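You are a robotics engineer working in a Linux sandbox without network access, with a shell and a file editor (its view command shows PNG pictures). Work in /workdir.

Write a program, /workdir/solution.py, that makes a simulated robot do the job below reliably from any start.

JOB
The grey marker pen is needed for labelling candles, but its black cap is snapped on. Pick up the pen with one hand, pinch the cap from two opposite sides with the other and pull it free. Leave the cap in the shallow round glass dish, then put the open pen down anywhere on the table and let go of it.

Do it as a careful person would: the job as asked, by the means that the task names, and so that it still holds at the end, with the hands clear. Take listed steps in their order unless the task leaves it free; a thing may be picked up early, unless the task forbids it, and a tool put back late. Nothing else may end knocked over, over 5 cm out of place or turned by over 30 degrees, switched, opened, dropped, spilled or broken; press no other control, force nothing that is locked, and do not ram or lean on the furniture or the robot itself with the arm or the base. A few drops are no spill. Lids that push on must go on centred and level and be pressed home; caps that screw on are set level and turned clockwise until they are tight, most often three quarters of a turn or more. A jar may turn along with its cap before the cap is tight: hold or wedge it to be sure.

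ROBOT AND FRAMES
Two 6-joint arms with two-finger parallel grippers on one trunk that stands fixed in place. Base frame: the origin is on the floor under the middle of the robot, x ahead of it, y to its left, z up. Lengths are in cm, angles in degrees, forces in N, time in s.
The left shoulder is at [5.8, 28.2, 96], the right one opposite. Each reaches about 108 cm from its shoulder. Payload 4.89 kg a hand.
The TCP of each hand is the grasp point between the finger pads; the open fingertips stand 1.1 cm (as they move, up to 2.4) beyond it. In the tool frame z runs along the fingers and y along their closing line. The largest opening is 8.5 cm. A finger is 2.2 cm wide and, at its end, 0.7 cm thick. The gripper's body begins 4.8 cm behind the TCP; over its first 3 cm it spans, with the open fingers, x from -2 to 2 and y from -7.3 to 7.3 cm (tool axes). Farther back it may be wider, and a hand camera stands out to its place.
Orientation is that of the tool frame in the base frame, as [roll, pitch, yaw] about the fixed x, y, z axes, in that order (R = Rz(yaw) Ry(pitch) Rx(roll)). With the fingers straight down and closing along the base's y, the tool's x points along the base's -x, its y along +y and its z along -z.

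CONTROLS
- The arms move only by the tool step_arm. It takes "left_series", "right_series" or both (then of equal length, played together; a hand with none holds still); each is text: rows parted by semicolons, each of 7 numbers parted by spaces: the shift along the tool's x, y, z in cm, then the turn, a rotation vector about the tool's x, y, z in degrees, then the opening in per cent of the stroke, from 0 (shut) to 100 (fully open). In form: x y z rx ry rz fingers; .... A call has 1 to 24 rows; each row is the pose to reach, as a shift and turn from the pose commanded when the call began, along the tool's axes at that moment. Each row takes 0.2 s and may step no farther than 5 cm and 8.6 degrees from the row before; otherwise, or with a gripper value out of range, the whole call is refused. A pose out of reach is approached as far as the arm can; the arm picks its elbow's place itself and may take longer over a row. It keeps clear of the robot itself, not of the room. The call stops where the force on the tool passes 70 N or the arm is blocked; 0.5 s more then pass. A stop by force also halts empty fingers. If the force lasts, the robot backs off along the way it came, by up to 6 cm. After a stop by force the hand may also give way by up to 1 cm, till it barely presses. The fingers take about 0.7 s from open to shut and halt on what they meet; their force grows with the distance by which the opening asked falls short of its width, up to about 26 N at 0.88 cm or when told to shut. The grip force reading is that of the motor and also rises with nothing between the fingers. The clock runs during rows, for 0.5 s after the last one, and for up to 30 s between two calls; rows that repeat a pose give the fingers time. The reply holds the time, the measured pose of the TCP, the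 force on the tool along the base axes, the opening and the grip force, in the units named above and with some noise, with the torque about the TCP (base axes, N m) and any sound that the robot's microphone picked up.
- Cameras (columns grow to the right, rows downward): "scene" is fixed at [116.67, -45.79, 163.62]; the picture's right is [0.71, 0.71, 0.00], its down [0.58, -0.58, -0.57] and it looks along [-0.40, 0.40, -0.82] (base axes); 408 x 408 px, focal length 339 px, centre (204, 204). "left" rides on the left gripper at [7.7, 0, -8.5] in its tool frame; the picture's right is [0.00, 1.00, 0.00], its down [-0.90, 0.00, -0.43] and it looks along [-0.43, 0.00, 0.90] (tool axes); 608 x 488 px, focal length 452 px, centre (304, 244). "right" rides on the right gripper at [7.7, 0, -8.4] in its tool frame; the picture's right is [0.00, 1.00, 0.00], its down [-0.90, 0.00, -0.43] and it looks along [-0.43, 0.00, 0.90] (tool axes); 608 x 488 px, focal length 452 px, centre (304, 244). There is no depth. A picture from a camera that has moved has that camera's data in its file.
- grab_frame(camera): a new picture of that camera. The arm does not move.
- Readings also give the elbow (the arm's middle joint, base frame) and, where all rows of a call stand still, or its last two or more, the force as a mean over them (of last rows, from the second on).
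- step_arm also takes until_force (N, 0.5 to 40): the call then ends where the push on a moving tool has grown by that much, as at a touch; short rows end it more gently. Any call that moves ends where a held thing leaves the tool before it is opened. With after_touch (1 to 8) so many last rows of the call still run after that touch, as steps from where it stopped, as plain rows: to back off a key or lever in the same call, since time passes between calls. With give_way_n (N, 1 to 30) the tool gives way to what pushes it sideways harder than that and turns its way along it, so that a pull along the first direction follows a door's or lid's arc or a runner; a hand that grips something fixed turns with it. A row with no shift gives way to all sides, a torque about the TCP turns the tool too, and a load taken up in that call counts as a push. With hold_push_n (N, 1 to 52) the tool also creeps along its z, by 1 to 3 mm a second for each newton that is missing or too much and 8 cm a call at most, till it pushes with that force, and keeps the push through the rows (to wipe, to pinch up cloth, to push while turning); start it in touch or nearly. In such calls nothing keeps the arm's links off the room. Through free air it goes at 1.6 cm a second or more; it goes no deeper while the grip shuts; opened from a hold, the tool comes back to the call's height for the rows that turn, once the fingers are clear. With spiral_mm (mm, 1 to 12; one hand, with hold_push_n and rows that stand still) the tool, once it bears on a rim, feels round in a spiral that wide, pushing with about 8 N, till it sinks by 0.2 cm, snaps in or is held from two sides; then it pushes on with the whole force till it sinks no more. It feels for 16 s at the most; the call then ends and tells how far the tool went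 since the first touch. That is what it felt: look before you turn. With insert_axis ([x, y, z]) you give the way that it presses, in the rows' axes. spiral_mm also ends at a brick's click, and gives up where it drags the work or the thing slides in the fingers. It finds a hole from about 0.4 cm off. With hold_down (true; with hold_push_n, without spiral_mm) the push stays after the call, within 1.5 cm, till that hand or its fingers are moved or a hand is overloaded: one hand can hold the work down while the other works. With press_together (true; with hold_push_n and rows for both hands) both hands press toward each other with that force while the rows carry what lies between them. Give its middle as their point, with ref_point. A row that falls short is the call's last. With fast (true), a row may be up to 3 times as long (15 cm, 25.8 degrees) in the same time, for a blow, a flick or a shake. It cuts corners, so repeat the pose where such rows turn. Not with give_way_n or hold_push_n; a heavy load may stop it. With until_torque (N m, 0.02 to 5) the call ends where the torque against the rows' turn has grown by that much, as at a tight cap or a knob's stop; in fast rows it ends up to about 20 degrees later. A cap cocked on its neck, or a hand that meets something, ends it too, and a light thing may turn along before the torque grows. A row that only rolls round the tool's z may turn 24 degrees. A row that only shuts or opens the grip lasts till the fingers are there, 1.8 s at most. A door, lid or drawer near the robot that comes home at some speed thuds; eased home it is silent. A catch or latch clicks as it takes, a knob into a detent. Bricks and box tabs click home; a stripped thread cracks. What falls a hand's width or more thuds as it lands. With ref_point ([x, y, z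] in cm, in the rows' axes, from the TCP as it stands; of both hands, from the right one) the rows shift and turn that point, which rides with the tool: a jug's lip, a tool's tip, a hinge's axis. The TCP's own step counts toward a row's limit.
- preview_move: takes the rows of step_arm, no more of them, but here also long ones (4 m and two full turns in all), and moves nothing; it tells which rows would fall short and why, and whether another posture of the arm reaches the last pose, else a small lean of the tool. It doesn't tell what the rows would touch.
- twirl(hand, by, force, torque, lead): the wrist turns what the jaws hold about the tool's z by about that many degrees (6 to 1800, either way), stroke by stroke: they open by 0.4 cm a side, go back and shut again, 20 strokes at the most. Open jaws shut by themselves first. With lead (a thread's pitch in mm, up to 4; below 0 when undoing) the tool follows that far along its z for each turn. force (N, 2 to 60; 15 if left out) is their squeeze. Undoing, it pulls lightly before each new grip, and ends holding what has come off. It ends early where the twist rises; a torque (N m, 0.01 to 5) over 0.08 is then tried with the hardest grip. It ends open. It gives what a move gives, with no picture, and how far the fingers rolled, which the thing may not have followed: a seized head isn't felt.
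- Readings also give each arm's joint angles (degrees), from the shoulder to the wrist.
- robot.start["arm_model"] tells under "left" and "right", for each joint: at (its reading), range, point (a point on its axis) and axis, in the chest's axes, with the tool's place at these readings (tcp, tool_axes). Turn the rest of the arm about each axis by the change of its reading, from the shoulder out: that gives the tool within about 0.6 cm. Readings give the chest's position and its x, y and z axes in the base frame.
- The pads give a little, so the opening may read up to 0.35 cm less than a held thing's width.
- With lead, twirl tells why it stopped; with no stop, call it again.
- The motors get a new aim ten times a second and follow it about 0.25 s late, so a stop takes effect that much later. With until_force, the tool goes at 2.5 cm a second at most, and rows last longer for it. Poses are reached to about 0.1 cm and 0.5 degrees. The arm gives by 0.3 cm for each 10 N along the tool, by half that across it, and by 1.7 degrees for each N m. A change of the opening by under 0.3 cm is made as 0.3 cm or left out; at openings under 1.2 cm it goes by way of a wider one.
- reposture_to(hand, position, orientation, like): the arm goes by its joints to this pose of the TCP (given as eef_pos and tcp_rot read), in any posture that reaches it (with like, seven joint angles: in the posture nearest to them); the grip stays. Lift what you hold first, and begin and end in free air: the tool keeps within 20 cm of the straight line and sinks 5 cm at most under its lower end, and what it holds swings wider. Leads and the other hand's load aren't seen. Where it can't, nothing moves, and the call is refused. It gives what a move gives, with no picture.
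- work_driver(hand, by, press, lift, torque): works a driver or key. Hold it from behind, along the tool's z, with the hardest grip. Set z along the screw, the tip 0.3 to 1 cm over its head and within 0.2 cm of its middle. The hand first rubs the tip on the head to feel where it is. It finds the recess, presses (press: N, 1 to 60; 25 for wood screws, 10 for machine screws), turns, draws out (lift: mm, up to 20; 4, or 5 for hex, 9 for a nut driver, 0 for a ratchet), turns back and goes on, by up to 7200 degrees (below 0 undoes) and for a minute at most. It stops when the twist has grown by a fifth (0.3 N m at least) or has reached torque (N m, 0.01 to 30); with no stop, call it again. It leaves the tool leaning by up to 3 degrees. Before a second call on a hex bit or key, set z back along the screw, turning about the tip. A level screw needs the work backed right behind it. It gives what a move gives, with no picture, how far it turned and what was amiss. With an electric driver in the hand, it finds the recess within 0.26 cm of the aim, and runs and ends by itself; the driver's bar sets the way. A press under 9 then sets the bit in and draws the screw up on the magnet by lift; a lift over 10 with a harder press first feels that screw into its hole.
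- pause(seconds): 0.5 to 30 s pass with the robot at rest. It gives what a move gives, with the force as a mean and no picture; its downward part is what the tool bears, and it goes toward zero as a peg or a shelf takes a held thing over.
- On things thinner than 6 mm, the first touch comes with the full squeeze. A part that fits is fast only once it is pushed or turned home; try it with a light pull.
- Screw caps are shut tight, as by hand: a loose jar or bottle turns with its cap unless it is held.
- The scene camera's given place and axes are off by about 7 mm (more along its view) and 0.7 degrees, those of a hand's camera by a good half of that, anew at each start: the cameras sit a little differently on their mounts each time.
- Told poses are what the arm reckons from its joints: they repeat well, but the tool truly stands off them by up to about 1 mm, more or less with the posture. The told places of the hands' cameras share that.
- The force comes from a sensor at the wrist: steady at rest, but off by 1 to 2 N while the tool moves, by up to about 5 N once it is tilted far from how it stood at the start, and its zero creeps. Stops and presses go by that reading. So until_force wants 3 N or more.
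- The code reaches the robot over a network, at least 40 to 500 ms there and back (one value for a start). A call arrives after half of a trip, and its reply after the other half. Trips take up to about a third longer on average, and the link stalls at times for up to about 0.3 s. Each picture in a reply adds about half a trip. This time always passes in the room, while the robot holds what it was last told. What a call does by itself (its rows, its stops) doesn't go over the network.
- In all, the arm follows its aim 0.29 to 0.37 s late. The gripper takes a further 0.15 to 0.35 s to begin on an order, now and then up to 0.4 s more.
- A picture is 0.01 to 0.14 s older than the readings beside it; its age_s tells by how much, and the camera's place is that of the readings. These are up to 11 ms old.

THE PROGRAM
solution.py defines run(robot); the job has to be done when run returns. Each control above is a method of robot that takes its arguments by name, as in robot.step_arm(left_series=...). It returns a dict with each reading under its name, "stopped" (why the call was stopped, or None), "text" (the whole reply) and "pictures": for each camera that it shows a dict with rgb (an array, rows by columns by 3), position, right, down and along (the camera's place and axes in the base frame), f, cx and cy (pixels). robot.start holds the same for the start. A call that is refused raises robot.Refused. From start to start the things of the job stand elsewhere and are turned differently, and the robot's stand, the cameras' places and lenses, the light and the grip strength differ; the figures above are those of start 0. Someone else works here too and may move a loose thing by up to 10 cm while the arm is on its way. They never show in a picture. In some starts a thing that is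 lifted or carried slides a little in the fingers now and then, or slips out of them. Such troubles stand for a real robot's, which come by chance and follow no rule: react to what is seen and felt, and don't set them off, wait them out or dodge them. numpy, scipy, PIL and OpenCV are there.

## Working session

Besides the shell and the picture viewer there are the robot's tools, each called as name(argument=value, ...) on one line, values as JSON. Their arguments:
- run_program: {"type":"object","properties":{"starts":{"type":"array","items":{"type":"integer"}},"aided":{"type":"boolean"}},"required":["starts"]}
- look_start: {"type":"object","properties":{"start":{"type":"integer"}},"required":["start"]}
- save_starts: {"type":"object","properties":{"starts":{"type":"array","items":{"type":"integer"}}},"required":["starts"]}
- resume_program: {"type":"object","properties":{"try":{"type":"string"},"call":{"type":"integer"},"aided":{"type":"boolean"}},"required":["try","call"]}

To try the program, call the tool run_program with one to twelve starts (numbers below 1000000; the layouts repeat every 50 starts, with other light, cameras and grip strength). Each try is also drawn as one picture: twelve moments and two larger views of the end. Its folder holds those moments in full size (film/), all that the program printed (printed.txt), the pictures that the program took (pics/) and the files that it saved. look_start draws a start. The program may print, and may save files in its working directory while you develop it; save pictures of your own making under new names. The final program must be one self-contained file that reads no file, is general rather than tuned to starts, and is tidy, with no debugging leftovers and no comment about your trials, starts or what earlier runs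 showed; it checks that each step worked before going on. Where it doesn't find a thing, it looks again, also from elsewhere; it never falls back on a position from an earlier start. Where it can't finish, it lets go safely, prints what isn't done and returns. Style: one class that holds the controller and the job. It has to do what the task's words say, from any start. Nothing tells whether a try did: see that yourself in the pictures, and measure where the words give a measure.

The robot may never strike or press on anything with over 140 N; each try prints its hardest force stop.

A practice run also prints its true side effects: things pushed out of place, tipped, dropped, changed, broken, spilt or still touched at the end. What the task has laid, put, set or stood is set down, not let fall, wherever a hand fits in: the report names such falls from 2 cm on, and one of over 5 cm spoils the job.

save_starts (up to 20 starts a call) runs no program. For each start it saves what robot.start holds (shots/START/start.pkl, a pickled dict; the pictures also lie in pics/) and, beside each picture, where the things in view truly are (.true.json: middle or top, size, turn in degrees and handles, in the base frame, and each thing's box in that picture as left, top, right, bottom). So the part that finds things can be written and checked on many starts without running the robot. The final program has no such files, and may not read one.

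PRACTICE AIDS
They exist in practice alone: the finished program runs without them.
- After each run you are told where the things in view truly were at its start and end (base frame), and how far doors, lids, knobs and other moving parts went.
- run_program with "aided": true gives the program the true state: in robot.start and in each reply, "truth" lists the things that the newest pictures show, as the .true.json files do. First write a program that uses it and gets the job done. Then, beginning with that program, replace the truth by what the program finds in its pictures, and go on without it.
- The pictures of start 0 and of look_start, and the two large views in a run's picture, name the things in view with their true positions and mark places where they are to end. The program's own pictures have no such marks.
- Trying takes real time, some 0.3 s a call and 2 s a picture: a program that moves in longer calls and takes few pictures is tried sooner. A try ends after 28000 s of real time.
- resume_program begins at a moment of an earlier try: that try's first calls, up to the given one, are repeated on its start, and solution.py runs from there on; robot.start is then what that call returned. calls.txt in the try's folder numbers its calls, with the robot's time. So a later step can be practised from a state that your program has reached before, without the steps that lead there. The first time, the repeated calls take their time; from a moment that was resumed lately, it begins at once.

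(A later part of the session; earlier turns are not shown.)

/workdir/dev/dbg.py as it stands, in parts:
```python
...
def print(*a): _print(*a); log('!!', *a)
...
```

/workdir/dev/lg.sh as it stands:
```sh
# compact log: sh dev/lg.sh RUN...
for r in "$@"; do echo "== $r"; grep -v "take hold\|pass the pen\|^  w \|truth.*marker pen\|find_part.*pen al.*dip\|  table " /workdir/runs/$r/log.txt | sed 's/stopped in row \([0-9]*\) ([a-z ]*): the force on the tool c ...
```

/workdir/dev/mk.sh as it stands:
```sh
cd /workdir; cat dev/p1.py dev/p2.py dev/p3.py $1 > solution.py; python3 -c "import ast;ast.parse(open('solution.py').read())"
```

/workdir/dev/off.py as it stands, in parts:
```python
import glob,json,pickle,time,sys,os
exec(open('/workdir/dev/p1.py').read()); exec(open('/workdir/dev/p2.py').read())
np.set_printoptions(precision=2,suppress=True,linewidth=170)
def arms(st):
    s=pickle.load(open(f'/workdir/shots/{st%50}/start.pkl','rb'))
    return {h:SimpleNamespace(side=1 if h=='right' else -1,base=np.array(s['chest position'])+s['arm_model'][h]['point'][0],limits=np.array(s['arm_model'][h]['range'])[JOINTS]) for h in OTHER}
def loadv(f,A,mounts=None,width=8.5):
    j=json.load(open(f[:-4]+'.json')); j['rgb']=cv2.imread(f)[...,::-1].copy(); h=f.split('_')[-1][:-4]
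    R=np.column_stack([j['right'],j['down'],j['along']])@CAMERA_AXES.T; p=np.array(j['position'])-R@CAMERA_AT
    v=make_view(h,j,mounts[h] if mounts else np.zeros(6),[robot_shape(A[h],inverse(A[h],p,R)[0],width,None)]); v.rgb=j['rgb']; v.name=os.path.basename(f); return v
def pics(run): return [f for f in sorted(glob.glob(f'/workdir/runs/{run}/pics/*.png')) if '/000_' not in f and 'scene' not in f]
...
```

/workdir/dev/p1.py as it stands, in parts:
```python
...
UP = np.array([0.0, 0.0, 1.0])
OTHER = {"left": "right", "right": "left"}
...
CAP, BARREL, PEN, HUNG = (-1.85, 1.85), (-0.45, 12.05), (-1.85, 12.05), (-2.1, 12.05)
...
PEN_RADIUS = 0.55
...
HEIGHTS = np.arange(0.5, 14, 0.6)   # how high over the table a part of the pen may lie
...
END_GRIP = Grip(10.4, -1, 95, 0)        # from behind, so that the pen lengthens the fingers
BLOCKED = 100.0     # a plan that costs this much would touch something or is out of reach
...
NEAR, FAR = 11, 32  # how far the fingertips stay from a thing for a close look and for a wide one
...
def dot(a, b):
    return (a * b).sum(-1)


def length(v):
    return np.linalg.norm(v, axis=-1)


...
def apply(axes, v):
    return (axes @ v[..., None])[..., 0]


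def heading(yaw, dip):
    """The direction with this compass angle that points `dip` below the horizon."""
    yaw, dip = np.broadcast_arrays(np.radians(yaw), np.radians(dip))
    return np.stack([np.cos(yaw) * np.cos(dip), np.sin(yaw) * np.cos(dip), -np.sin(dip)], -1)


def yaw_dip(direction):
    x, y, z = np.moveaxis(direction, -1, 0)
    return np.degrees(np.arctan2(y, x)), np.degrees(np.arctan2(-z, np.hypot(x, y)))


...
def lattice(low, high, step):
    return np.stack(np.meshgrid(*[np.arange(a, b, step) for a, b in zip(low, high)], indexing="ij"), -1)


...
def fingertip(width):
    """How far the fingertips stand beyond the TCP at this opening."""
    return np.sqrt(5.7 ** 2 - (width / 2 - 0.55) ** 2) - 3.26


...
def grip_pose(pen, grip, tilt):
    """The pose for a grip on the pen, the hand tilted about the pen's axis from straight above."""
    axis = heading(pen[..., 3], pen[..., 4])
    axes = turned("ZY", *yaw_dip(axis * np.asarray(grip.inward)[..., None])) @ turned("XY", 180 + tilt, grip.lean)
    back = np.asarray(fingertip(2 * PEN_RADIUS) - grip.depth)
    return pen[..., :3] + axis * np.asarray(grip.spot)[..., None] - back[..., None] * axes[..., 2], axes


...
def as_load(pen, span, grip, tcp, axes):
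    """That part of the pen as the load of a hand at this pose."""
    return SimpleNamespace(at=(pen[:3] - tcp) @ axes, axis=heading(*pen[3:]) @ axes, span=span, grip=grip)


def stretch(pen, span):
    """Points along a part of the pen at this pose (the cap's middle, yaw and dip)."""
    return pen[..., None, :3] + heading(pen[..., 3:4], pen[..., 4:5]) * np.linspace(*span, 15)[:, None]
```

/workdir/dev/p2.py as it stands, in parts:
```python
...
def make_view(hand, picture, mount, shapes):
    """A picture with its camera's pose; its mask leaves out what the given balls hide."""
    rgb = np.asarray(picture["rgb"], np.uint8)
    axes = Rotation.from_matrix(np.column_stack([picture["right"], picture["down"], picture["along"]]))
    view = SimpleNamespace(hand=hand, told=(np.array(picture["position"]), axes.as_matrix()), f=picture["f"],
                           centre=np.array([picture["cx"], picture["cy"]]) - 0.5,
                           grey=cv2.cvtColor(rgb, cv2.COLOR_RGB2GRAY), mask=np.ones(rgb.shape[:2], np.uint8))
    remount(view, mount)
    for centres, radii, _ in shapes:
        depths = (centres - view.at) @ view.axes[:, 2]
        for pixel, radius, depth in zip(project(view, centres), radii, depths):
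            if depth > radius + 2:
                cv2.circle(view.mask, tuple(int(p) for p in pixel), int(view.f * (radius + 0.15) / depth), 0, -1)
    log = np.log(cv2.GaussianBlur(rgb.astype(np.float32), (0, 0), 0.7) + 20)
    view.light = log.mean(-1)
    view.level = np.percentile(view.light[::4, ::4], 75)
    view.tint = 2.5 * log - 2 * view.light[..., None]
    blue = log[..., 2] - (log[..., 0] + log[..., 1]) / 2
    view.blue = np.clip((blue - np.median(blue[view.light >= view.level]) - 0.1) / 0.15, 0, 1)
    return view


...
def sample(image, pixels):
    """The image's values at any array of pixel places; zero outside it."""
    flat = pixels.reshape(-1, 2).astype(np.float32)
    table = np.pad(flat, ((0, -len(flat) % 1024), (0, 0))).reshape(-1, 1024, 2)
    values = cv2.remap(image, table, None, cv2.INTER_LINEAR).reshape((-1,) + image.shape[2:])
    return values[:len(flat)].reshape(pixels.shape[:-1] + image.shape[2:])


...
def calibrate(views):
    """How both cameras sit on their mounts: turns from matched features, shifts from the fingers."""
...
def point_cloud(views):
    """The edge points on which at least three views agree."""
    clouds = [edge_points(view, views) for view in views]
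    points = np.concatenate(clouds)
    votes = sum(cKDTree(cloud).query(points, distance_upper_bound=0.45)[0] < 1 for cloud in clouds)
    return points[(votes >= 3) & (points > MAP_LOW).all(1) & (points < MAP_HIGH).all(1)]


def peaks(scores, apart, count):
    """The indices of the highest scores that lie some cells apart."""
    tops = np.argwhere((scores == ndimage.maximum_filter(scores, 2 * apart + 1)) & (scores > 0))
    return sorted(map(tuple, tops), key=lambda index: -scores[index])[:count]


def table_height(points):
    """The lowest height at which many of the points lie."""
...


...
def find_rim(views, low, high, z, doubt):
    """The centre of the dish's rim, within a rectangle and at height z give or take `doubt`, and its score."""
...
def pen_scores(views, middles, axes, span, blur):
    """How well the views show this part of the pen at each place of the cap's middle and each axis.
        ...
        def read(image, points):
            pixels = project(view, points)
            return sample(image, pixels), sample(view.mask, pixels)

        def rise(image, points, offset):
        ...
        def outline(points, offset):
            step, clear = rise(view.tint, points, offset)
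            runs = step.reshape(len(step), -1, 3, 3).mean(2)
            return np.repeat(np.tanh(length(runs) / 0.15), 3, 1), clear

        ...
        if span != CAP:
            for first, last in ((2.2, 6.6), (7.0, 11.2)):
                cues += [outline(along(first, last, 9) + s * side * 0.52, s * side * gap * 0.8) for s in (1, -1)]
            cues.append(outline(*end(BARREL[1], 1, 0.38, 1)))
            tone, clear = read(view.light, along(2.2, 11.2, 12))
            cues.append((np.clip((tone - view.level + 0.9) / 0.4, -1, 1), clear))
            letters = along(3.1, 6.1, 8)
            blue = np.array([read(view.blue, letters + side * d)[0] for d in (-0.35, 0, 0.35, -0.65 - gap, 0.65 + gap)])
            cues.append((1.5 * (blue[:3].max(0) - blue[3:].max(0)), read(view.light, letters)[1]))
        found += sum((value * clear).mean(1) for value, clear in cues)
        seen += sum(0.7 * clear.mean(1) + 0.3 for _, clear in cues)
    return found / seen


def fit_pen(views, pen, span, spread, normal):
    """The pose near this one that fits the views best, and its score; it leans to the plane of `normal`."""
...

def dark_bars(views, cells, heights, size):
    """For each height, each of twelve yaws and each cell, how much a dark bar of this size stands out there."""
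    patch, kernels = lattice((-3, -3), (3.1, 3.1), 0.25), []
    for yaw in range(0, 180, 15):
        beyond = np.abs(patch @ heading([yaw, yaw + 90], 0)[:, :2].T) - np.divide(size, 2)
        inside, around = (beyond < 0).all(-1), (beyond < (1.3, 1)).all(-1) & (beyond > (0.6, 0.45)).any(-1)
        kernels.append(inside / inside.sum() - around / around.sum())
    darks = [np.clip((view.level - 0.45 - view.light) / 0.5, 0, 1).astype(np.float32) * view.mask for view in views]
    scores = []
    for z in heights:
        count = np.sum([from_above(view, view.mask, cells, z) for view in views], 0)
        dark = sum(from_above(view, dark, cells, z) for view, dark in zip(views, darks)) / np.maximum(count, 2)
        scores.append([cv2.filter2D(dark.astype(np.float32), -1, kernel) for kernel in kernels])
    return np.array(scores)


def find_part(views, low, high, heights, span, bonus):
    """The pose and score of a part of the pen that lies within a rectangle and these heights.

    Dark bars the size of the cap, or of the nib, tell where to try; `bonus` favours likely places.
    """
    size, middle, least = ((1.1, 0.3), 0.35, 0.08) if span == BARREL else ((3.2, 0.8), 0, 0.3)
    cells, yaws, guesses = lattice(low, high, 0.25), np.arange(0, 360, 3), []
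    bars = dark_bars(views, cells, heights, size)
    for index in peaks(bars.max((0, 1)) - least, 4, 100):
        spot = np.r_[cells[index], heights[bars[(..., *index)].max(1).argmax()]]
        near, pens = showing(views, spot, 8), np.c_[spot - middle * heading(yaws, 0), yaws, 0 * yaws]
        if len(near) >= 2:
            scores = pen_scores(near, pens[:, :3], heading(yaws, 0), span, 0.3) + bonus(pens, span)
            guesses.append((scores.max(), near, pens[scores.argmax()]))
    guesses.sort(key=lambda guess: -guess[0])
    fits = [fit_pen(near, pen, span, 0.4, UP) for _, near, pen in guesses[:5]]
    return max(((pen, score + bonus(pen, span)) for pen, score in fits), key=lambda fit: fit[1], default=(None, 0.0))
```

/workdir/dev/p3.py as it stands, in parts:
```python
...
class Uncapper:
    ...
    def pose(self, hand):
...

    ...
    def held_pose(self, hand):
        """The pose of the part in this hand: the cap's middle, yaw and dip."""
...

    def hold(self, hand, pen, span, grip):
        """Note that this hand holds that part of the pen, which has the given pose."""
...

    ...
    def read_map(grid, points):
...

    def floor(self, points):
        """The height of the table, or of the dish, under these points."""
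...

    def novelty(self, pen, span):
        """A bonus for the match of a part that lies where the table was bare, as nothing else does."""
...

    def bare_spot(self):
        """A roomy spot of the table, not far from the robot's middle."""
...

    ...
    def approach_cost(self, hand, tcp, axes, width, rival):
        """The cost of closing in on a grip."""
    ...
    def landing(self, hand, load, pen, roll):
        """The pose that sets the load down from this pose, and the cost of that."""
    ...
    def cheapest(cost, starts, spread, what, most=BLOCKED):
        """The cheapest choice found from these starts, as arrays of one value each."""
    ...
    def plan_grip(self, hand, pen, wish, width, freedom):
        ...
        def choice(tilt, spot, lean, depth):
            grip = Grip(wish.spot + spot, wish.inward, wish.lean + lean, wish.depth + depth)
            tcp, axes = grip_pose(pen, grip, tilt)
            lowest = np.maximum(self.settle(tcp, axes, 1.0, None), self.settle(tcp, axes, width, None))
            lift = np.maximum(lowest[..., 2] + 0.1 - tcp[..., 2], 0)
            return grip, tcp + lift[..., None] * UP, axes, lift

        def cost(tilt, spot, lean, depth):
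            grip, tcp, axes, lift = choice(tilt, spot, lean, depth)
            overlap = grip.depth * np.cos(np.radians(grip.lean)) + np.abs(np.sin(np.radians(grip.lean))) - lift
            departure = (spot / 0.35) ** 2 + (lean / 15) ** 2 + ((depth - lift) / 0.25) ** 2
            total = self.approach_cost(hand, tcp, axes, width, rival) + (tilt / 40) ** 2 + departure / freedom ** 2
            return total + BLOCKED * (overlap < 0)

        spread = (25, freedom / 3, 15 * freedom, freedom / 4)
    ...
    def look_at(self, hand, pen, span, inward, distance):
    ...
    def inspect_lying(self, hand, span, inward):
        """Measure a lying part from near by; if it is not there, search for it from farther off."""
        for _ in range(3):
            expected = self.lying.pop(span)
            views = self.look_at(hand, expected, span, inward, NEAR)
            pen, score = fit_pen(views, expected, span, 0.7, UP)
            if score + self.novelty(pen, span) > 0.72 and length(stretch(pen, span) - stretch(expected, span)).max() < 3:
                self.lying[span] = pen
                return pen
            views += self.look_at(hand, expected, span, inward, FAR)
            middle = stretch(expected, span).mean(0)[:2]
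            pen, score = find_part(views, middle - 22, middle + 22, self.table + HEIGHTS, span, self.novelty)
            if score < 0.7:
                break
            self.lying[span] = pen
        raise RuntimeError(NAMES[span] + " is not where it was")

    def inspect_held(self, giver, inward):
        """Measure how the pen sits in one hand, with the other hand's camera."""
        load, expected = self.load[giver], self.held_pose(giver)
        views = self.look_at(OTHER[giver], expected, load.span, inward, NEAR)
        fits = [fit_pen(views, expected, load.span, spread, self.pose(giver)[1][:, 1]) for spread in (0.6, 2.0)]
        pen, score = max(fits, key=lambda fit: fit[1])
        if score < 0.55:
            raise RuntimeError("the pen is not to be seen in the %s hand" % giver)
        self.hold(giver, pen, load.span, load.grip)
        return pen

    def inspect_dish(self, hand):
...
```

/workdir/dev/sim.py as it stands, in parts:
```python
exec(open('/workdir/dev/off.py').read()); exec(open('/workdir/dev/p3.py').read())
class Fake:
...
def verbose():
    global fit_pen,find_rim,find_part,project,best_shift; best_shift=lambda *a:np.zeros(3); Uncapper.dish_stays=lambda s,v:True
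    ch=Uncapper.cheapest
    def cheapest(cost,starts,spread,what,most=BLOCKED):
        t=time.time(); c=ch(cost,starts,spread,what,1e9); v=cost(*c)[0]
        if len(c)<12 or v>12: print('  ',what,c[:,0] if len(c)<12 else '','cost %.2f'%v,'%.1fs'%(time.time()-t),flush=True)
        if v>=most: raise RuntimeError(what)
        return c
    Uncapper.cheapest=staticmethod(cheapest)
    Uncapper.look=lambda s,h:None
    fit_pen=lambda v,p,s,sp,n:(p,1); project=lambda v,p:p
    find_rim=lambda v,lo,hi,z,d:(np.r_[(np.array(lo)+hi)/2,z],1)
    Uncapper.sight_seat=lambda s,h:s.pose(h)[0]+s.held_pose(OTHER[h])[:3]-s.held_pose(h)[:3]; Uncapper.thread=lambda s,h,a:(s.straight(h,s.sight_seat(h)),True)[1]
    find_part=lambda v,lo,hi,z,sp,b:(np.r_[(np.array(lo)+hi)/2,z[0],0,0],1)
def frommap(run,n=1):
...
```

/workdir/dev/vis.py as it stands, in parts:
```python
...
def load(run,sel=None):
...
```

```bash
cd /workdir; W=150 N=75 sh dev/lg.sh 034_start3
```

```text
== 034_start3
[0 t=0] survey the pen
 truth 5 glass dish [116.9 -21.1 76.7] -165.0 0
 truth 17 marker cap [96.9 8. 85. ] 0.0 90
 find_rim [116.66 -20.93 77.38] 0.49 
 plan set the cap in the dish [112.66 -24.21 -26.97 14.17 34.22] cost 141.2
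[99 t=189] pick right the pen 10.6
 fit_pen [ 96.93 8.27 84.87 -90.27 -0.23] 0.88 | pen al -0.27 ac 0.14 yaw -0 dip -0 | cap al -0.27 ac 0.13
 glance [-0.06 -0.1 0. ]
[107 t=206] pinch right
[111 t=216] join right -0.45
 >> 113 left stopped in row 1 (right hand): the held thing left the tool; the comma ['heard: thud'] [64.56, 49.05, 114.03] F [-0.5, -0.5, 0.0] w 8.53 
!! Setback: the pen has slipped from the right hand.
[113 t=225] regroup
 plan set the cap in the dish [112.66 -24.21 -26.91 14.1 34.15] cost 141.6
[114 t=229] pick right the pen 10.6
 truth 117 marker cap [99.1 17.3 76.6] -88.0 90
 fit_pen [ 87.45 29.49 79.49 -101.89 0.01] 0.21 | pen al -5.31 ac 8.84 yaw 76 dip 0 | cap al -9.53 ac 14.21
 fit_pen [ 98.98 17.29 76.51 -177.53 -0.01] 0.81 | pen al 0.11 ac 0.14 yaw 0 dip -0 | cap al 0.12 ac 0.09
 glance [ 0.14 -0.01 -0. ]
[134 t=277] pinch right
!! Setback: the right hand has missed its grip.
[139 t=288] regroup
 plan set the cap in the dish [112.65 -24.21 -26.96 14.16 34.17] cost 140.5
[140 t=293] pick right the pen 10.6
 fit_pen [ 99.06 17.3 76.45 -177.28 -0.42] 0.84 | pen al 0.02 ac 0.13 yaw 1 dip -0 | cap al 0.03 ac 0.16
 glance [ 0.06 -0.02 -0. ]
[148 t=307] pinch right
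 >> 150 right touch[] [90.88, 18.34, 79.45] F [1.0, -1.1, 0.9] w 3.17 2.41
!! Setback: the right hand has missed its grip.
[153 t=319] regroup
 plan set the cap in the dish [112.65 -24.21 -26.96 14.16 34.17] cost 140.5
[154 t=323] pick right the pen 10.6
 truth 157 marker cap [99.1 15.7 76.6] -95.0 90
 fit_pen [ 99.1 15.73 76.41 175.65 -0.45] 0.84 | pen al -0.02 ac 0.08 yaw 1 dip -0 | cap al -0.00 ac 0.19
 glance [ 0.06 0.06 -0. ]
[162 t=337] pinch right
!! Setback: the right hand has missed its grip.
[167 t=349] regroup
 plan set the cap in the dish [112.65 -24.21 -26.91 14.14 34.12] cost 140.5
[168 t=353] pick right the pen 10.6
 fit_pen [ 99.11 15.76 76.4 175.78 -0.37] 0.86 | pen al -0.02 ac 0.11 yaw 1 dip -0 | cap al -0.00 ac 0.21
 glance [-0.02 -0.02 0. ]
[176 t=368] pinch right
!! Setback: the right hand has missed its grip.
[181 t=379] regroup
 plan set the cap in the dish [112.65 -24.21 -26.91 14.14 34.12] cost 140.5
[182 t=383] pick right the pen 10.6
 fit_pen [ 99.11 15.75 76.43 175.8 -0.34] 0.87 | pen al -0.02 ac 0.08 yaw 1 dip -0 | cap al -0.00 ac 0.18
 glance [-0.02 -0.02 0. ]
[190 t=397] pinch right
!! Setback: the right hand has missed its grip.
[195 t=409] regroup
 plan set the cap in the dish [112.65 -24.21 -26.91 14.14 34.12] cost 140.5
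[196 t=413] pick right the pen 10.6
 fit_pen [ 99.11 15.75 76.41 175.79 -0.49] 0.86 | pen al -0.02 ac 0.08 yaw 1 dip -0 | cap al -0.01 ac 0.20
 glance [-0.02 -0.02 0. ]
[204 t=427] pinch right
!! Setback: the right hand has missed its grip.
[209 t=439] regroup
 plan set the cap in the dish [112.65 -24.21 -26.91 14.14 34.12] cost 140.5
[210 t=443] pick right the pen 10.6
 fit_pen [ 99.09 15.74 76.44 175.71 -0.37] 0.86 | pen al -0.00 ac 0.08 yaw 1 dip -0 | cap al 0.01 ac 0.17
 glance [ 0.06 -0.02 -0. ]
[218 t=457] pinch right
!! Setback: the right hand has missed its grip.
[223 t=468] regroup
 plan set the cap in the dish [112.65 -24.21 -26.91 14.14 34.12] cost 140.5
[224 t=473] pick right the pen 10.6
 fit_pen [ 99.11 15.74 76.42 175.73 -0.39] 0.86 | pen al -0.02 ac 0.09 yaw 1 dip -0 | cap al -0.01 ac 0.19
 glance [-0.02 -0.02 0. ]
[232 t=487] pinch right
!! Setback: the right hand has missed its grip.
[237 t=499] regroup
 plan set the cap in the dish [112.65 -24.21 -26.91 14.14 34.12] cost 140.5
[238 t=504] pick right the pen 10.6
```

```bash
cd /workdir; cat > /tmp/m1.py <<'E'
exec(open('/workdir/dev/off.py').read())
import resource
def mem(): return resource.getrusage(resource.RUSAGE_SELF).ru_maxrss/1024
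run='034_start319'; A=arms(319); t=time.time(); V=[loadv(f,A) for f in pics(run)[:44]]; print(len(V),time.time()-t,mem())
t=time.time(); m=calibrate(V); print('cal',time.time()-t,mem(),m)
t=time.time(); P=point_cloud(V); print('cloud',time.time()-t,mem(),len(P))
tb=table_height(P); print(tb)
t=time.time(); print(find_rim(V,(70,-60),(135,50),tb+1.25,.2),time.time()-t,mem())
t=time.time(); print(find_part(V,(66,-55),(126,50),tb+HEIGHTS,PEN,lambda *a:0),time.time()-t,mem())
E
python3 /tmp/m1.py; grep -n "plan take hold" runs/034_start3/log.txt | head -12;  grep -n "plan take hold" runs/034_start4/log.txt | tail -12; ls -la --time-style=full-iso runs/034_start319 runs/034_start247 | cut -c20-120
```

```text
44 1.029090166091919 436.3046875
cal 11.325342893600464 670.94140625 {'left': array([-0.24,  0.19, -0.05, -0.41,  0.07, -0.3 ]), 'right': array([-0.16,  0.03,  0.03,  0.1 , -0.23,  0.2 ])}
cloud 32.15637803077698 670.94140625 266176
76.20000000000009
(array([115.08, -19.73,  77.18]), np.float64(0.5381489559789374)) 3.5768673419952393 670.94140625
(array([101.93,  13.18,  85.09, -89.31,   0.01]), np.float64(0.7750060528762123)) 10.870633602142334 736.10546875
9:  plan take hold [-22.15   0.11   4.18  -0.04] cost 2.7
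10:  plan take hold [10.55 -0.24 13.1  -0.19] cost 4.8
11:  plan take hold [-28.61   0.14  -3.2   -0.05] cost 3.3
12:  plan take hold [38.39 -0.36 -1.8  -0.08] cost 6.4
15:  plan take hold [-20.36   0.21   6.26  -0.08] cost 3.2
25:  plan take hold [-14.24   0.1   20.2   10.69] cost 3.2
26:  plan take hold [ 0.86 -0.19 20.49  8.75] cost 4.0
27:  plan take hold [  0.    -0.23 -44.48   1.77] cost 16.2
28:  plan take hold [ 33.05   0.39 -43.57   2.5 ] cost 17.4
35:  plan take hold [23.34  0.2  27.5   7.57] cost 5.9
41:  plan take hold [24.    0.13 27.7   7.46] cost 5.5
42:  plan take hold [43.86  0.06 -1.82  3.02] cost 20.7
343:  plan take hold [ 61.7   -1.81 -61.55  -3.67] cost 2396.5
346:  plan take hold [  9.31  -0.39 -40.69   7.48] cost 12.6
352:  plan take hold [-35.85  -0.03 -15.35   3.99] cost 4.2
353:  plan take hold [  8.34  -0.12 -39.6    8.43] cost 10.9
354:  plan take hold [-59.13  -2.85 -30.08  -3.91] cost 2251.2
355:  plan take hold [ 59.25  -2.95 -69.87  -3.91] cost 2293.4
358:  plan take hold [-37.44  -0.02 -15.95   3.81] cost 3.7
364:  plan take hold [-38.21  -0.   -16.4    3.9 ] cost 3.5
365:  plan take hold [ 10.19  -0.11 -37.1    8.05] cost 10.7
366:  plan take hold [-61.32  -1.72 -38.49  -3.69] cost 2360.0
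367:  plan take hold [ 61.35  -1.85 -62.12  -3.75] cost 2384.1
370:  plan take hold [ 10.95  -0.07 -35.67   8.36] cost 10.2


 agent     4096 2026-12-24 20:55:53.241946206 +0000 .
 agent     4096 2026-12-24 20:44:39.137084253 +0000 ..
 agent     3170 1970-01-01 00:00:00.000000000 +0000 calls.txt
 agent     4096 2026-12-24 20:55:53.169112682 +0000 film
 agent  1124978 1970-01-01 00:00:00.000000000 +0000 film.png
 agent    17727 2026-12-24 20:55:21.287870471 +0000 fits.pkl
 agent     2677 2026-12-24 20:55:27.009111579 +0000 log.txt
 agent 11733427 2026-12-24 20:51:05.969100569 +0000 map1.pkl
 agent     4096 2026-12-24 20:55:27.002479098 +0000 pics
 agent       27 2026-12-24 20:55:27.009111579 +0000 printed.txt
 agent    77201 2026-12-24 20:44:39.149084253 +0000 solution.py
 agent    16142 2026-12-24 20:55:10.161426083 +0000 states.pkl



 agent    4096 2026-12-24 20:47:53.685092458 +0000 .
 agent    4096 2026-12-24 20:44:39.137084253 +0000 ..
 agent    1954 1970-01-01 00:00:00.000000000 +0000 calls.txt
 agent    4096 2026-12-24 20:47:52.613092413 +0000 film
 agent 1096046 1970-01-01 00:00:00.000000000 +0000 film.png
 agent     181 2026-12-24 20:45:24.033086146 +0000 log.txt
 agent    4096 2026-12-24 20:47:11.422415412 +0000 pics
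 agent       0 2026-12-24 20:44:39.077094676 +0000 printed.txt
 agent   77201 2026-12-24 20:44:38.489737936 +0000 solution.py
 agent     897 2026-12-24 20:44:39.857156434 +0000 states.pkl
```

```bash
cd /workdir; W=150 N=90 sh dev/lg.sh 034_start4
```

```text
== 034_start4
[0 t=0] survey the pen
 truth 5 glass dish [122.3 -15.7 76.7] -99.0 0
 truth 28 marker cap [101.9 13. 85. ] 0.0 90
 find_rim [122.26 -15.65 77.31] 0.46 
 plan set the cap in the dish [112.5 -18.99 -44.22 41.04 77.43] cost 205.0
[99 t=176] pick right the pen 10.6
 fit_pen [102.06 13.16 84.97 -90.2 -0.01] 0.90 | pen al -0.16 ac 0.05 yaw -0 dip -0 | cap al -0.16 ac 0.16
 glance [-0.06 -0.18 0. ]
[107 t=193] pinch right
[111 t=202] join right -0.45
 truth 115 marker cap [88.8 29.9 85.1] 7.0 92
 fit_pen [ 88.9 29.67 84.98 -85.46 -2.17] 0.77 | pen al 0.20 ac 0.21 yaw -2 dip -0 | cap al 0.23 ac 0.15
 fit_pen [ 88.9 29.7 84.97 -85.5 -2.21] 0.78 | pen al 0.18 ac 0.21 yaw -2 dip -0 | cap al 0.21 ac 0.16
[118 t=223] pinch left
[126 t=242] join left 10.4
 truth 131 marker cap [93.2 24.1 93.2] -15.0 97
 fit_pen [ 93.29 24.25 93.34 -124.97 -6.79] 0.74 | pen al -0.17 ac 0.05 yaw -20 dip 0 | cap al -0.16 ac 0.16
 fit_pen [ 93.29 24.25 93.34 -124.99 -6.77] 0.75 | pen al -0.17 ac 0.05 yaw -20 dip 0 | cap al -0.16 ac 0.16
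[134 t=265] pinch right
 >> 138 left None ['heard: pop'] [95.82, 28.38, 94.11] F [-0.7, 0.1, 0.2] w 1.08 1.0
 plan set the cap in the dish [ 99.23 -1.13 -126.5 -43.84 50.62] cost 2015.3
[138 t=275] hang_cap left
[138 t=275] thread left
 truth 139 marker cap [95.8 27.8 92.7] -14.0 97
 sight [93.36 24.87 94.58] moved [-0.18 -0.03 -0.01]
 truth 141 marker cap [95. 26.7 92.8] -14.0 97
 sight [93.35 24.88 94.58] moved [-0. -0.03 -0.01]
 sight [93.34 24.89 94.57] moved [-0. 0. 0.]
 >> 147 left touch[] [93.67, 25.48, 94.42] F [0.7, 1.1, 0.2] w 1.08 1.0
[148 t=298] thread left
 truth 149 marker cap [96.2 28.2 92. ] 14.0 99
 sight [92.79 23.91 94.47] moved [0.99 0.03 0.01]
 truth 151 marker cap [95.3 26.7 92.1] 14.0 99
 sight [92.78 23.88 94.49] moved [0.03 0.03 0.01]
 >> 153 left touch[] [92.96, 24.19, 94.4] F [0.3, 1.1, -0.1] w 1.04 1.0
[154 t=310] thread left
 truth 155 marker cap [95.5 26.9 91.9] 14.0 99
 sight [92.48 23.78 94.97] moved [ 0.18 -0.09 -0.02]
 truth 157 marker cap [94.9 26.5 92.5] 14.0 99
 sight [92.51 23.79 94.97] moved [-0.03 0.03 0.01]
 >> 159 left touch[] [92.78, 24.26, 94.93] F [0.7, 1.2, 0.9] w 1.04 1.0
[160 t=321] thread left
 truth 161 marker cap [95.3 27. 92.5] 14.0 99
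 sight [92.71 23.73 94.24] moved [-0.3 -0.03 -0.01]
 truth 163 marker cap [95.1 26.4 91.8] 14.0 99
 sight [92.79 23.78 94.23] moved [-0.09 0.06 0.01]
 sight [92.84 23.75 94.24] moved [0. 0.06 0.01]
 >> 169 left touch[] [92.4, 23.18, 94.31] F [0.9, 0.8, 0.4] w 1.04 1.0
 >> 170 left stopped in row 6 (left hand): the held thing left the tool; the comman ['heard: thud'] [94.08, 25.66, 93.96] F [0.2, 0.6, 0.8] w 0.0 1.0
!! Setback: the cap has slipped from the left hand.
[170 t=344] regroup
[171 t=347] pick left the cap -0.25
 truth 174 marker cap [102.2 35.4 76.7] 64.0 90
 fit_pen [ 96.38 27.45 77.44 -148.02 -0. ] -0.18 | cap al 9.15 ac 3.73 yaw -122 dip -0
 find_part [ 102.33 35.4 76.6 -115.93 -0.03] 0.96 | cap al -0.06 ac 0.15 yaw -90 dip -0
 fit_pen [ 102.4 35.41 76.49 -115.43 0.02] 0.81 | cap al -0.10 ac 0.28 yaw -89 dip 0
 glance [-0.03 0.08 0. ]
[189 t=387] pinch left
 >> 191 left touch[] [102.71, 35.32, 79.92] F [-0.2, 0.3, 0.8] w 2.4 1.0
!! Setback: the left hand has missed its grip.
[193 t=395] regroup
[193 t=395] pick left the cap 0.25
 fit_pen [ 102.37 35.19 76.53 -115.58 -0.01] 0.78 | cap al 0.07 ac 0.21 yaw -90 dip -0
 glance [-0.07 0.19 -0. ]
[202 t=421] pinch left
 plan set the cap in the dish [ 91.59 4.05 -204.32 -34.37 39.22] cost 1615.7
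[206 t=430] hang_cap left
 >> 208 left stopped in row 5 (left hand): the held thing left the tool; the comman ['heard: thud'] [100.61, 42.02, 95.4] F [1.6, 0.1, 1.9] w 0.0 0.96
!! Setback: the cap has slipped from the left hand.
[208 t=443] regroup
[208 t=443] pick left the cap 0.25
 truth 211 marker cap [104.4 37. 76.5] 10.0 90
 fit_pen [ 99.11 46.17 74.08 -89.39 -0. ] 0.07 | cap al -9.23 ac 5.72 yaw -9 dip -0
 find_part [104.65 36.99 76.26 99.39 0. ] 0.92 | cap al -0.05 ac 0.34 yaw 179 dip 0
 fit_pen [104.64 37.14 76.37 100.88 -0.01] 0.77 | cap al 0.09 ac 0.29 yaw -179 dip -0
 glance [-0.12 0.08 0. ]
[227 t=491] pinch left
 >> 229 left touch[] [105.55, 37.59, 79.73] F [1.0, 0.3, 1.5] w 2.4 0.96
!! Setback: the left hand has missed its grip.
[231 t=499] regroup
[231 t=499] pick left the cap -0.25
 fit_pen [104.7 36.99 76.32 98.3 -0.04] 0.76 | cap al -0.06 ac 0.34 yaw 178 dip -0
 glance [-0.11 0.08 0. ]
[240 t=528] pinch left
 >> 242 left touch[] [105.39, 37.53, 79.91] F [1.2, 1.3, 3.4] w 2.36 0.96
!! Setback: the left hand has missed its grip.
[244 t=536] regroup
[246 t=541] pick left the cap -0.25
 fit_pen [104.19 37. 76.47 97.36 0.04] 0.83 | cap al 0.00 ac 0.04 yaw 178 dip 0
 glance [ 0.06 0.03 -0. ]
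```

```bash
cd /workdir; grep -A22 "^\[171 " runs/034_start4/log.txt | cut -c1-170; ls runs/034_start4/pics | sed -n 140,175p | grep png | tr '\n' ' '; sed -n 186,194p runs/034_start4/calls.txt
```

```text
[171 t=347] pick left the cap -0.25
      truth 174 marker cap [102.2  35.4  76.7] 64.0 90
   fit_pen [  96.38   27.45   77.44 -148.02   -0.  ] -0.18  | cap al 9.15 ac 3.73 yaw -122 dip -0
   find_part [ 102.33   35.4    76.6  -115.93   -0.03] 0.96  | cap al -0.06 ac 0.15 yaw -90 dip -0
   fit_pen [ 102.4    35.41   76.49 -115.43    0.02] 0.81  | cap al -0.10 ac 0.28 yaw -89 dip 0
  plan take hold [ 15.8    0.1  -43.41   4.26] cost 14.6
   glance [-0.03  0.08  0.  ]
[189 t=387] pinch left
    >> 191 left stopped in row 7 (left hand): the force on the tool changed by as much [] [102.71, 35.32, 79.92] F [-0.2, 0.3, 0.8] w 2.4 1.0
!! Setback: the left hand has missed its grip.
[193 t=395] regroup
  plan take hold [ 15.42   0.11 -43.87   4.03] cost 14.1
  plan take hold [-16.98  -0.02 -10.46   3.13] cost 3.5
  plan take hold [  37.7     9.85 -101.41   -6.3 ] cost 1581.3
  plan take hold [-38.81  10.39  -0.3   -5.37] cost 1452.1
[193 t=395] pick left the cap 0.25
   fit_pen [ 102.37   35.19   76.53 -115.58   -0.01] 0.78  | cap al 0.07 ac 0.21 yaw -90 dip -0
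  plan take hold [-14.43   0.01 -11.09   2.78] cost 2.8
      truth 202 marker pen [89.6 18.6 93. ] 15.0 109
   glance [-0.07  0.19 -0.  ]
[202 t=421] pinch left
  w 1.04 0.96 F [1.3, 0.2, 1.6] [-2.4, -5.9, 3.6]
  plan set the cap in the dish [  91.59    4.05 -204.32  -34.37   39.22] cost 1615.7
222_left.png 225_left.png 234_left.png 237_left.png 240_left.png 250_left.png 252_left.png 255_left.png 258_left.png 262_left.png 264_left.png 268_left.png 276_left.png 279_left.png 282_left.png 292_left.png 294_left.png 297_left.png 186 377.9 s grab_frame
187 385.3 s step_arm
188 386.9 s step_arm
189 387.2 s grab_frame
190 389.2 s step_arm
191 391.5 s step_arm
192 392.7 s step_arm
193 394.6 s step_arm
194 397.4 s step_arm
```

```bash
cd /workdir; grep -A30 "give_up" runs/034_start4/log.txt | cut -c1-190; grep -B6 -A3 "held up" runs/034_start4/log.txt | cut -c1-220
```

```text
[511 t=1259] give_up
[512 t=1264] lay right
[512 t=1264] join right 6.6
  plan pass the pen [  93.5    24.68   90.48 -130.56   -5.33  180.45    3.92] cost 8.8
      truth 517 marker pen [89.4 19.5 92.7] 101.0 71
   fit_pen [  93.37   23.78   93.52 -133.21    7.31] 0.50  | pen al -0.09 ac 0.08 yaw -144 dip -12
   fit_pen [  94.55   25.65   95.37 -132.06   10.47] 0.47  | pen al -2.57 ac 1.20 yaw -143 dip -9
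!! Not done: the cap is not in the dish; the open pen is not put down.
!! end calls 520 t 1284 cpu 314
   fit_pen [104.19  37.    76.47  97.36   0.04] 0.83  | cap al 0.00 ac 0.04 yaw 178 dip 0
  plan take hold [-38.44   0.02 -16.07   3.57] cost 4.5
      truth 254 marker pen [87.2 15.6 94.1] 27.0 120
   glance [ 0.06  0.03 -0.  ]
[254 t=563] pinch left
    >> 255 left None ['the left forearm leant on something, up to 4 N'] [103.4, 35.81, 81.13] F [1.1, -0.3, 1.7] w 2.4 1.0
!! Setback: the left arm was held up.
[256 t=568] regroup
  plan take hold [-38.95   0.04 -15.23   3.48] cost 4.4
  plan take hold [ 22.85  -0.15 -47.66   5.24] cost 14.9
```

```bash
cd /workdir; W=150 N=40 sh dev/lg.sh 034_start122 034_start247
```

```text
== 034_start122
[0 t=0] survey the pen
 truth 5 glass dish [105. -19.9 76.7] -90.0 0
 truth 13 marker cap [91.9 13. 85. ] 0.0 90
 find_rim [105.02 -19.83 77.26] 0.58 
 plan set the cap in the dish [104.74 -20.36 29.18 13.41 -21.95] cost 6.4
[99 t=140] pick left the pen 10.6
 fit_pen [ 91.99 13. 84.96 -90.56 -0.15] 0.87 | pen al -0.00 ac 0.07 yaw -1 dip -0 | cap al -0.00 ac 0.10
 glance [ 0.1 -0.1 0. ]
[108 t=159] pinch left
[112 t=166] join left -0.25
 truth 117 marker cap [78.1 25.2 79.7] 79.0 90
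 fit_pen [ 78.05 25.34 79.65 -11.49 -1.05] 0.73 | pen al -0.07 ac 0.06 yaw -0 dip -1 | cap al -0.08 ac 0.14
 fit_pen [ 78.02 25.34 79.67 -11.13 -0.4 ] 0.73 | pen al -0.09 ac 0.02 yaw -0 dip -0 | cap al -0.10 ac 0.13
[120 t=190] pinch right
 >> 124 right None ['heard: pop'] [71.67, 26.4, 81.02] F [1.0, -0.2, 1.9] w 0.96 1.27
 plan set the cap in the dish [104.75 -20.37 29.01 13.22 -22.23] cost 6.8
[124 t=199] place_cap right
 plan set the cap in the dish [104.75 -20.37 29.01 13.22 -22.23] cost 6.8
 truth 128 marker cap [105. -20.2 83.5] 133.0 77
 stays 1 True 0.50
[128 t=219] set_down right
 >> 130 right touch[] [103.12, -20.68, 79.23] F [0.9, -0.1, 2.6] w 0.96 1.27
[134 t=229] inspect_dish right
 truth 137 glass dish [104.7 -19.5 76.7] -90.0 0
 truth 137 marker cap [105. -20.7 76.9] 118.0 90
 stays 2 True 0.60
 find_part [104.98 -20.69 76.79 28.69 0.01] 0.96 | cap al -0.01 ac 0.12 yaw 1 dip 0
 stays 2 True 0.60
[139 t=240] lay left
 plan lay the open pen down [ 80.33 31.91 -87.55 0. ] cost 1.7
[142 t=252] set_down left
 >> 144 left touch[] [80.89, 21.13, 78.42] F [1.2, -0.5, 0.3] w 0.96 3.25
 fit_pen [ 80.33 31.85 76.52 -87.07 0.01] 0.85 | pen al -0.06 ac 0.07 yaw -0 dip 0
!! end calls 155 t 275 cpu 97
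== 034_start247
[0 t=0] survey the pen
 truth 5 glass dish [110. -24.9 76.7] -90.0 0
 truth 17 marker cap [96.9 8. 85. ] 0.0 90
 find_rim [109.97 -24.73 77.24] 0.50 
 plan set the cap in the dish [108.87 -26.06 -73.46 61.47 70.46] cost 6.9
[99 t=152] pick left the pen 10.6
 fit_pen [ 96.94 7.96 85.06 -89.64 0.04] 0.92 | pen al 0.04 ac 0.06 yaw 0 dip 0 | cap al 0.04 ac 0.07
 glance [ 0.02 -0.18 -0. ]
[108 t=169] pinch left
[112 t=178] join left -0.25
 truth 117 marker cap [82.6 21.2 79.7] 83.0 91
 fit_pen [82.43 21.31 79.6 -6.01 -0.65] 0.67 | pen al -0.21 ac 0.11 yaw 1 dip 0 | cap al -0.18 ac 0.09
 fit_pen [82.45 21.31 79.6 -6.02 -0.64] 0.67 | pen al -0.19 ac 0.11 yaw 1 dip 0 | cap al -0.16 ac 0.10
[120 t=204] pinch right
 >> 124 right None ['heard: pop'] [75.99, 21.66, 80.89] F [-1.7, -1.2, 0.7] w 1.05 1.09
 plan set the cap in the dish [108.9 -26.04 -72.91 60.32 69.52] cost 6.9
[124 t=213] place_cap right
 plan set the cap in the dish [108.9 -26.04 -72.91 60.32 69.52] cost 6.9
 truth 127 marker cap [108.9 -26.2 83.9] 11.0 31
 stays 1 True 0.35
[127 t=226] set_down right
 >> 129 right touch[] [107.48, -25.85, 80.4] F [-0.7, -0.4, 1.4] w 1.05 1.05
[133 t=237] inspect_dish right
 truth 137 marker cap [109.6 -24.8 77. ] 6.0 90
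 stays 2 True 0.60
 find_part [109.56 -24.8 76.97 95.89 -0.02] 0.90 | cap al 0.01 ac 0.05 yaw 180 dip -0
 stays 2 True 0.60
[139 t=255] lay left
 plan lay the open pen down [ 84.91 27.91 -84.95 0. ] cost 1.7
[142 t=268] set_down left
 >> 144 left touch[] [85.88, 17.03, 78.46] F [-0.1, -0.3, 0.5] w 0.99 3.23
 fit_pen [ 84.88 27.73 76.49 -84.22 1.22] 0.79 | pen al -0.06 ac 0.16 yaw -0 dip 1
!! end calls 155 t 292 cpu 97
```

View /workdir/runs/034_start122/film.png

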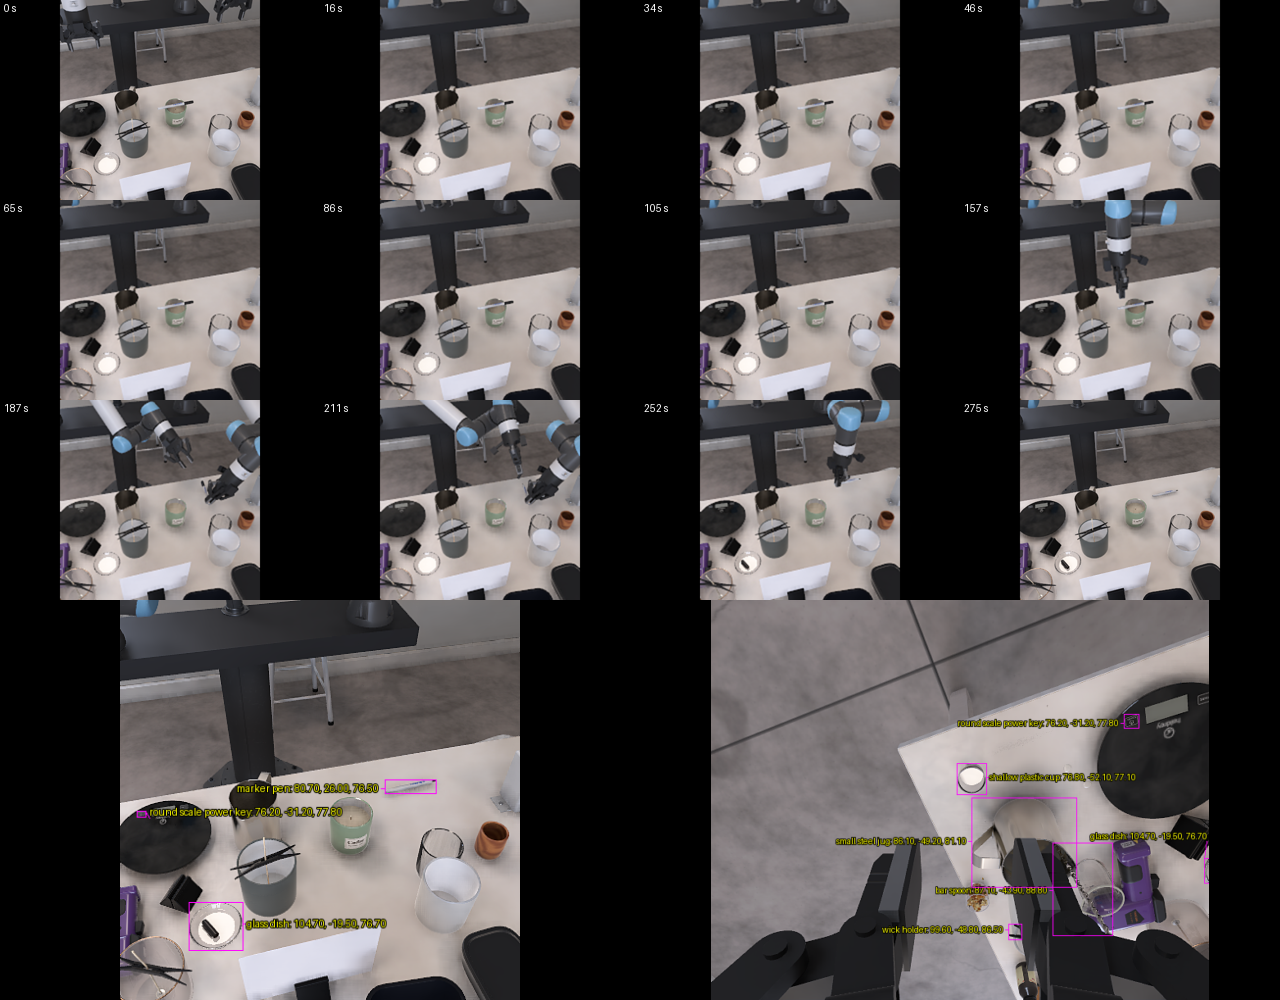

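```bash
cd /workdir; cp dev/p3.py dev/p3_034.py; cp dev/p2.py dev/p2_034.py; cat > /tmp/e1.py <<'E'
import re
def sub(f,a,b):
    s=open(f).read(); assert s.count(a)==1,(s.count(a),a); open(f,'w').write(s.replace(a,b))
P2,P3='dev/p2.py','dev/p3.py'
sub(P2,'''    view.tint = 2.5 * log - 2 * view.light[..., None]
''','''    view.tint = cv2.convertScaleAbs(2.5 * log - 2 * view.light[..., None], alpha=60)
''')
sub(P2,'''    view.blue = np.clip((blue - np.median(blue[view.light >= view.level]) - 0.1) / 0.15, 0, 1)
''','''    view.blue = np.uint8(100 * np.clip((blue - np.median(blue[view.light >= view.level]) - 0.1) / 0.15, 0, 1))
''')
sub(P2,'''            return sample(image, pixels), sample(view.mask, pixels)
''','''            return np.float32(sample(image, pixels)), sample(view.mask, pixels)
''')
sub(P2,"np.tanh(length(runs) / 0.15)","np.tanh(length(runs) / 9)")
sub(P2,"cues.append((1.5 * (blue[:3].max(0) - blue[3:].max(0)), read(view.light, letters)[1]))","cues.append((0.015 * (blue[:3].max(0) - blue[3:].max(0)), read(view.light, letters)[1]))")
sub(P3,'''            lift = np.maximum(lowest[..., 2] + 0.1 - tcp[..., 2], 0)
            return grip, tcp + lift[..., None] * UP, axes, lift
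''','''            upward = -grip_pose(pen, grip._replace(lean=0), tilt)[1][..., 2]
            lift = np.maximum(lowest[..., 2] + 0.1 - tcp[..., 2], 0) / np.maximum(upward[..., 2], 0.3)
            return grip, tcp + lift[..., None] * upward, axes, lift
''')
sub(P3,'''            departure = (spot / 0.35) ** 2 + (lean / 15) ** 2 + ((depth - lift) / 0.25) ** 2
            total = self.approach_cost(hand, tcp, axes, width, rival) + (tilt / 40) ** 2 + departure / freedom ** 2
            return total + BLOCKED * (overlap < 0)
''','''            departure = (spot / 0.35) ** 2 + (lean / 15) ** 2 + (depth / 0.25) ** 2
            total = self.approach_cost(hand, tcp, axes, width, rival) + (tilt / 40) ** 2 + departure / freedom ** 2
            return total + 10 * np.exp(-np.maximum(overlap, 0) / 0.2) - BLOCKED * np.minimum(overlap, 0)
''')
E
python3 /tmp/e1.py; python3 /tmp/m1.py; cat /tmp/t9.py
```

```text
44 0.9229285717010498 283.640625
cal 9.47405457496643 512.08203125 {'left': array([-0.24,  0.19, -0.05, -0.41,  0.07, -0.3 ]), 'right': array([-0.16,  0.03,  0.03,  0.1 , -0.23,  0.2 ])}
cloud 25.519304275512695 512.08203125 266176
76.20000000000009
(array([115.08, -19.73,  77.18]), np.float64(0.5381489559789374)) 2.9239869117736816 512.08203125
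(array([101.94,  13.17,  85.07, -89.38,   0.  ]), np.float64(0.7742997210523063)) 9.596256256103516 577.20703125
exec(open('dev/sim.py').read()); verbose()
for run in sys.argv[1:]:
    u=offline(run); print(run,u.lying,u.dish)
    try:
        for _,f in u.steps: f()
    except RuntimeError as e: print('FAIL',e)
```

```bash
cd /workdir; cat > /tmp/sub.py <<'E'
def sub(f,a,b):
    s=open(f).read(); assert s.count(a)==1,(s.count(a),a); open(f,'w').write(s.replace(a,b))
P1,P2,P3='/workdir/dev/p1.py','/workdir/dev/p2.py','/workdir/dev/p3.py'
E
cat > /tmp/e2.py <<'E'
exec(open('/tmp/sub.py').read())
sub(P3,"return total + 10 * np.exp(-np.maximum(overlap, 0) / 0.2) - BLOCKED * np.minimum(overlap, 0)","return total + 10 * np.exp(-np.maximum(overlap, 0) / 0.2) + BLOCKED * (overlap < 0) * (1 - overlap)")
sub(P2,'''    """For each height, each of twelve yaws and each cell, how much a dark bar of this size stands out there."""''','''    """For each height and each cell, how much a dark bar of this size stands out there at its best yaw."""''')
sub(P2,"scores.append([cv2.filter2D(dark.astype(np.float32), -1, kernel) for kernel in kernels])","scores.append(np.max([cv2.filter2D(dark.astype(np.float32), -1, kernel) for kernel in kernels], 0))")
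sub(P2,"peaks(bars.max((0, 1)) - least, 4, 100)","peaks(bars.max(0) - least, 4, 100)")
sub(P2,"heights[bars[(..., *index)].max(1).argmax()]]","heights[bars[(..., *index)].argmax()]]")
sub(P2,'''def dark_bars(''','''def best_swing(views, pen, span, pivot, normal):
    """The pose that the views show best of a part that may have slid, and swung about a pivot."""
    turn, along, across = (lattice((-45, -8, -2), (45, 9, 3), 1).reshape(-1, 3) * (4, 0.35, 0.3)).T[..., None]
    axis = heading(*pen[3:])
    axes = Rotation.from_rotvec(turn * normal, degrees=True).apply(axis)
    middles = pivot + axes * (along + dot(pen[:3] - pivot, axis)) + across * np.cross(normal, axes)
    best = pen_scores(views, middles, axes, span, 0.35).argmax()
    return np.r_[middles[best], yaw_dip(axes[best])]


def dark_bars(''')
sub(P3,'''        load, expected = self.load[giver], self.held_pose(giver)
        views = self.look_at(OTHER[giver], expected, load.span, inward, NEAR)
        fits = [fit_pen(views, expected, load.span, spread, self.pose(giver)[1][:, 1]) for spread in (0.6, 2.0)]
        pen, score = max(fits, key=lambda fit: fit[1])
        if score < 0.55:
            raise RuntimeError("the pen is not to be seen in the %s hand" % giver)
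        self.hold(giver, pen, load.span, load.grip)
        return pen
''','''        load, expected, (tcp, axes) = self.load[giver], self.held_pose(giver), self.pose(giver)
        views = self.look_at(OTHER[giver], expected, load.span, inward, NEAR)
        pads = tcp + axes[:, 2] * (fingertip(2 * PEN_RADIUS) - 0.8)
        guesses = (expected, best_swing(views, expected, load.span, pads, axes[:, 1]))
        fits = [fit_pen(views, guess, load.span, 0.6, axes[:, 1]) for guess in guesses]
        pen, score = max(fits, key=lambda fit: fit[1])
        if score > 0.4:
            self.hold(giver, pen, load.span, load.grip._replace(spot=dot(pads - pen[:3], heading(*pen[3:]))))
        if score < 0.55 or departure(pen, expected, load.span) > 4:
            raise RuntimeError("the pen does not sit in the %s hand as it did" % giver)
        return pen
''')
sub(P3,"if score + self.novelty(pen, span) > 0.72 and length(stretch(pen, span) - stretch(expected, span)).max() < 3:","if score + self.novelty(pen, span) > 0.72 and departure(pen, expected, span) < 3:")
open(P1,'a').write('''

def departure(pen, other, span):
    """How far apart two poses of a part are, at its worst point."""
    return length(stretch(pen, span) - stretch(other, span)).max()
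''')
sub(P3,"departure = (spot / 0.35)","change = (spot / 0.35)")
sub(P3,"+ departure / freedom ** 2","+ change / freedom ** 2")
E
python3 /tmp/e2.py; sed -i 's/global fit_pen,find_rim,find_part,project,best_shift;/global fit_pen,find_rim,find_part,project,best_shift,best_swing; best_swing=lambda v,p,*a:p;/' dev/sim.py
cat > /tmp/t10.py <<'E'
exec(open('dev/sim.py').read()); verbose()
for run in ['034_start4','034_start3']:
    u=frommap(run); level=np.zeros(5); load=u.load['right']=as_load(level,BARREL,END_GRIP,*grip_pose(level,END_GRIP,0))
    def pen(x,y,yaw,dip): return np.stack([x,y,76+0*x,yaw,dip],-1)
    def cost(x,y,yaw,dip,roll):
        bare=u.read_map(u.bare,stretch(pen(x,y,yaw,0*dip),PEN)).min(-1)
        low,axes,c=u.landing('right',load,pen(x,y,yaw,dip),roll)
        middle = low + axes @ (load.at + np.mean(load.span) * load.axis)
        fall = middle[:, 2] - u.floor(middle) - PEN_RADIUS
        return c-BLOCKED*(fall>1.6)+10*np.exp(-bare/3)+BLOCKED*(bare<1)
    for yaw in (-180,-135,-90,135,90):
        try: u.cheapest(cost,[(*u.bare_spot(),yaw,-25,0)],(6,8,30,10,30),'x')
        except RuntimeError: pass
E
python3 /tmp/t10.py
```

```text
   x [  93.4    29.16 -110.12  -26.45  210.02] cost 7.02 0.5s
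   x [  93.39   29.16 -110.1   -26.45 -149.88] cost 7.02 0.5s
   x [  95.8    29.59 -120.9   -27.35 -152.96] cost 7.03 0.5s
   x [  95.8    29.58  239.11  -27.38 -152.18] cost 7.03 0.5s
   x [ 96.24   1.62 164.05 -30.08 -45.28] cost 13.45 0.5s
   x [  90.02   -3.76 -193.39  -25.52 -146.02] cost 9.80 0.4s
   x [  91.16   25.29 -127.74  -25.46  219.02] cost 6.80 0.4s
   x [  91.16   25.29 -127.74  -25.47 -140.89] cost 6.80 0.4s
   x [  91.15   25.29  232.27  -25.5  -140.49] cost 6.80 0.4s
   x [ 83.59  -3.96 113.21 -47.13  33.14] cost 12.85 0.4s
```

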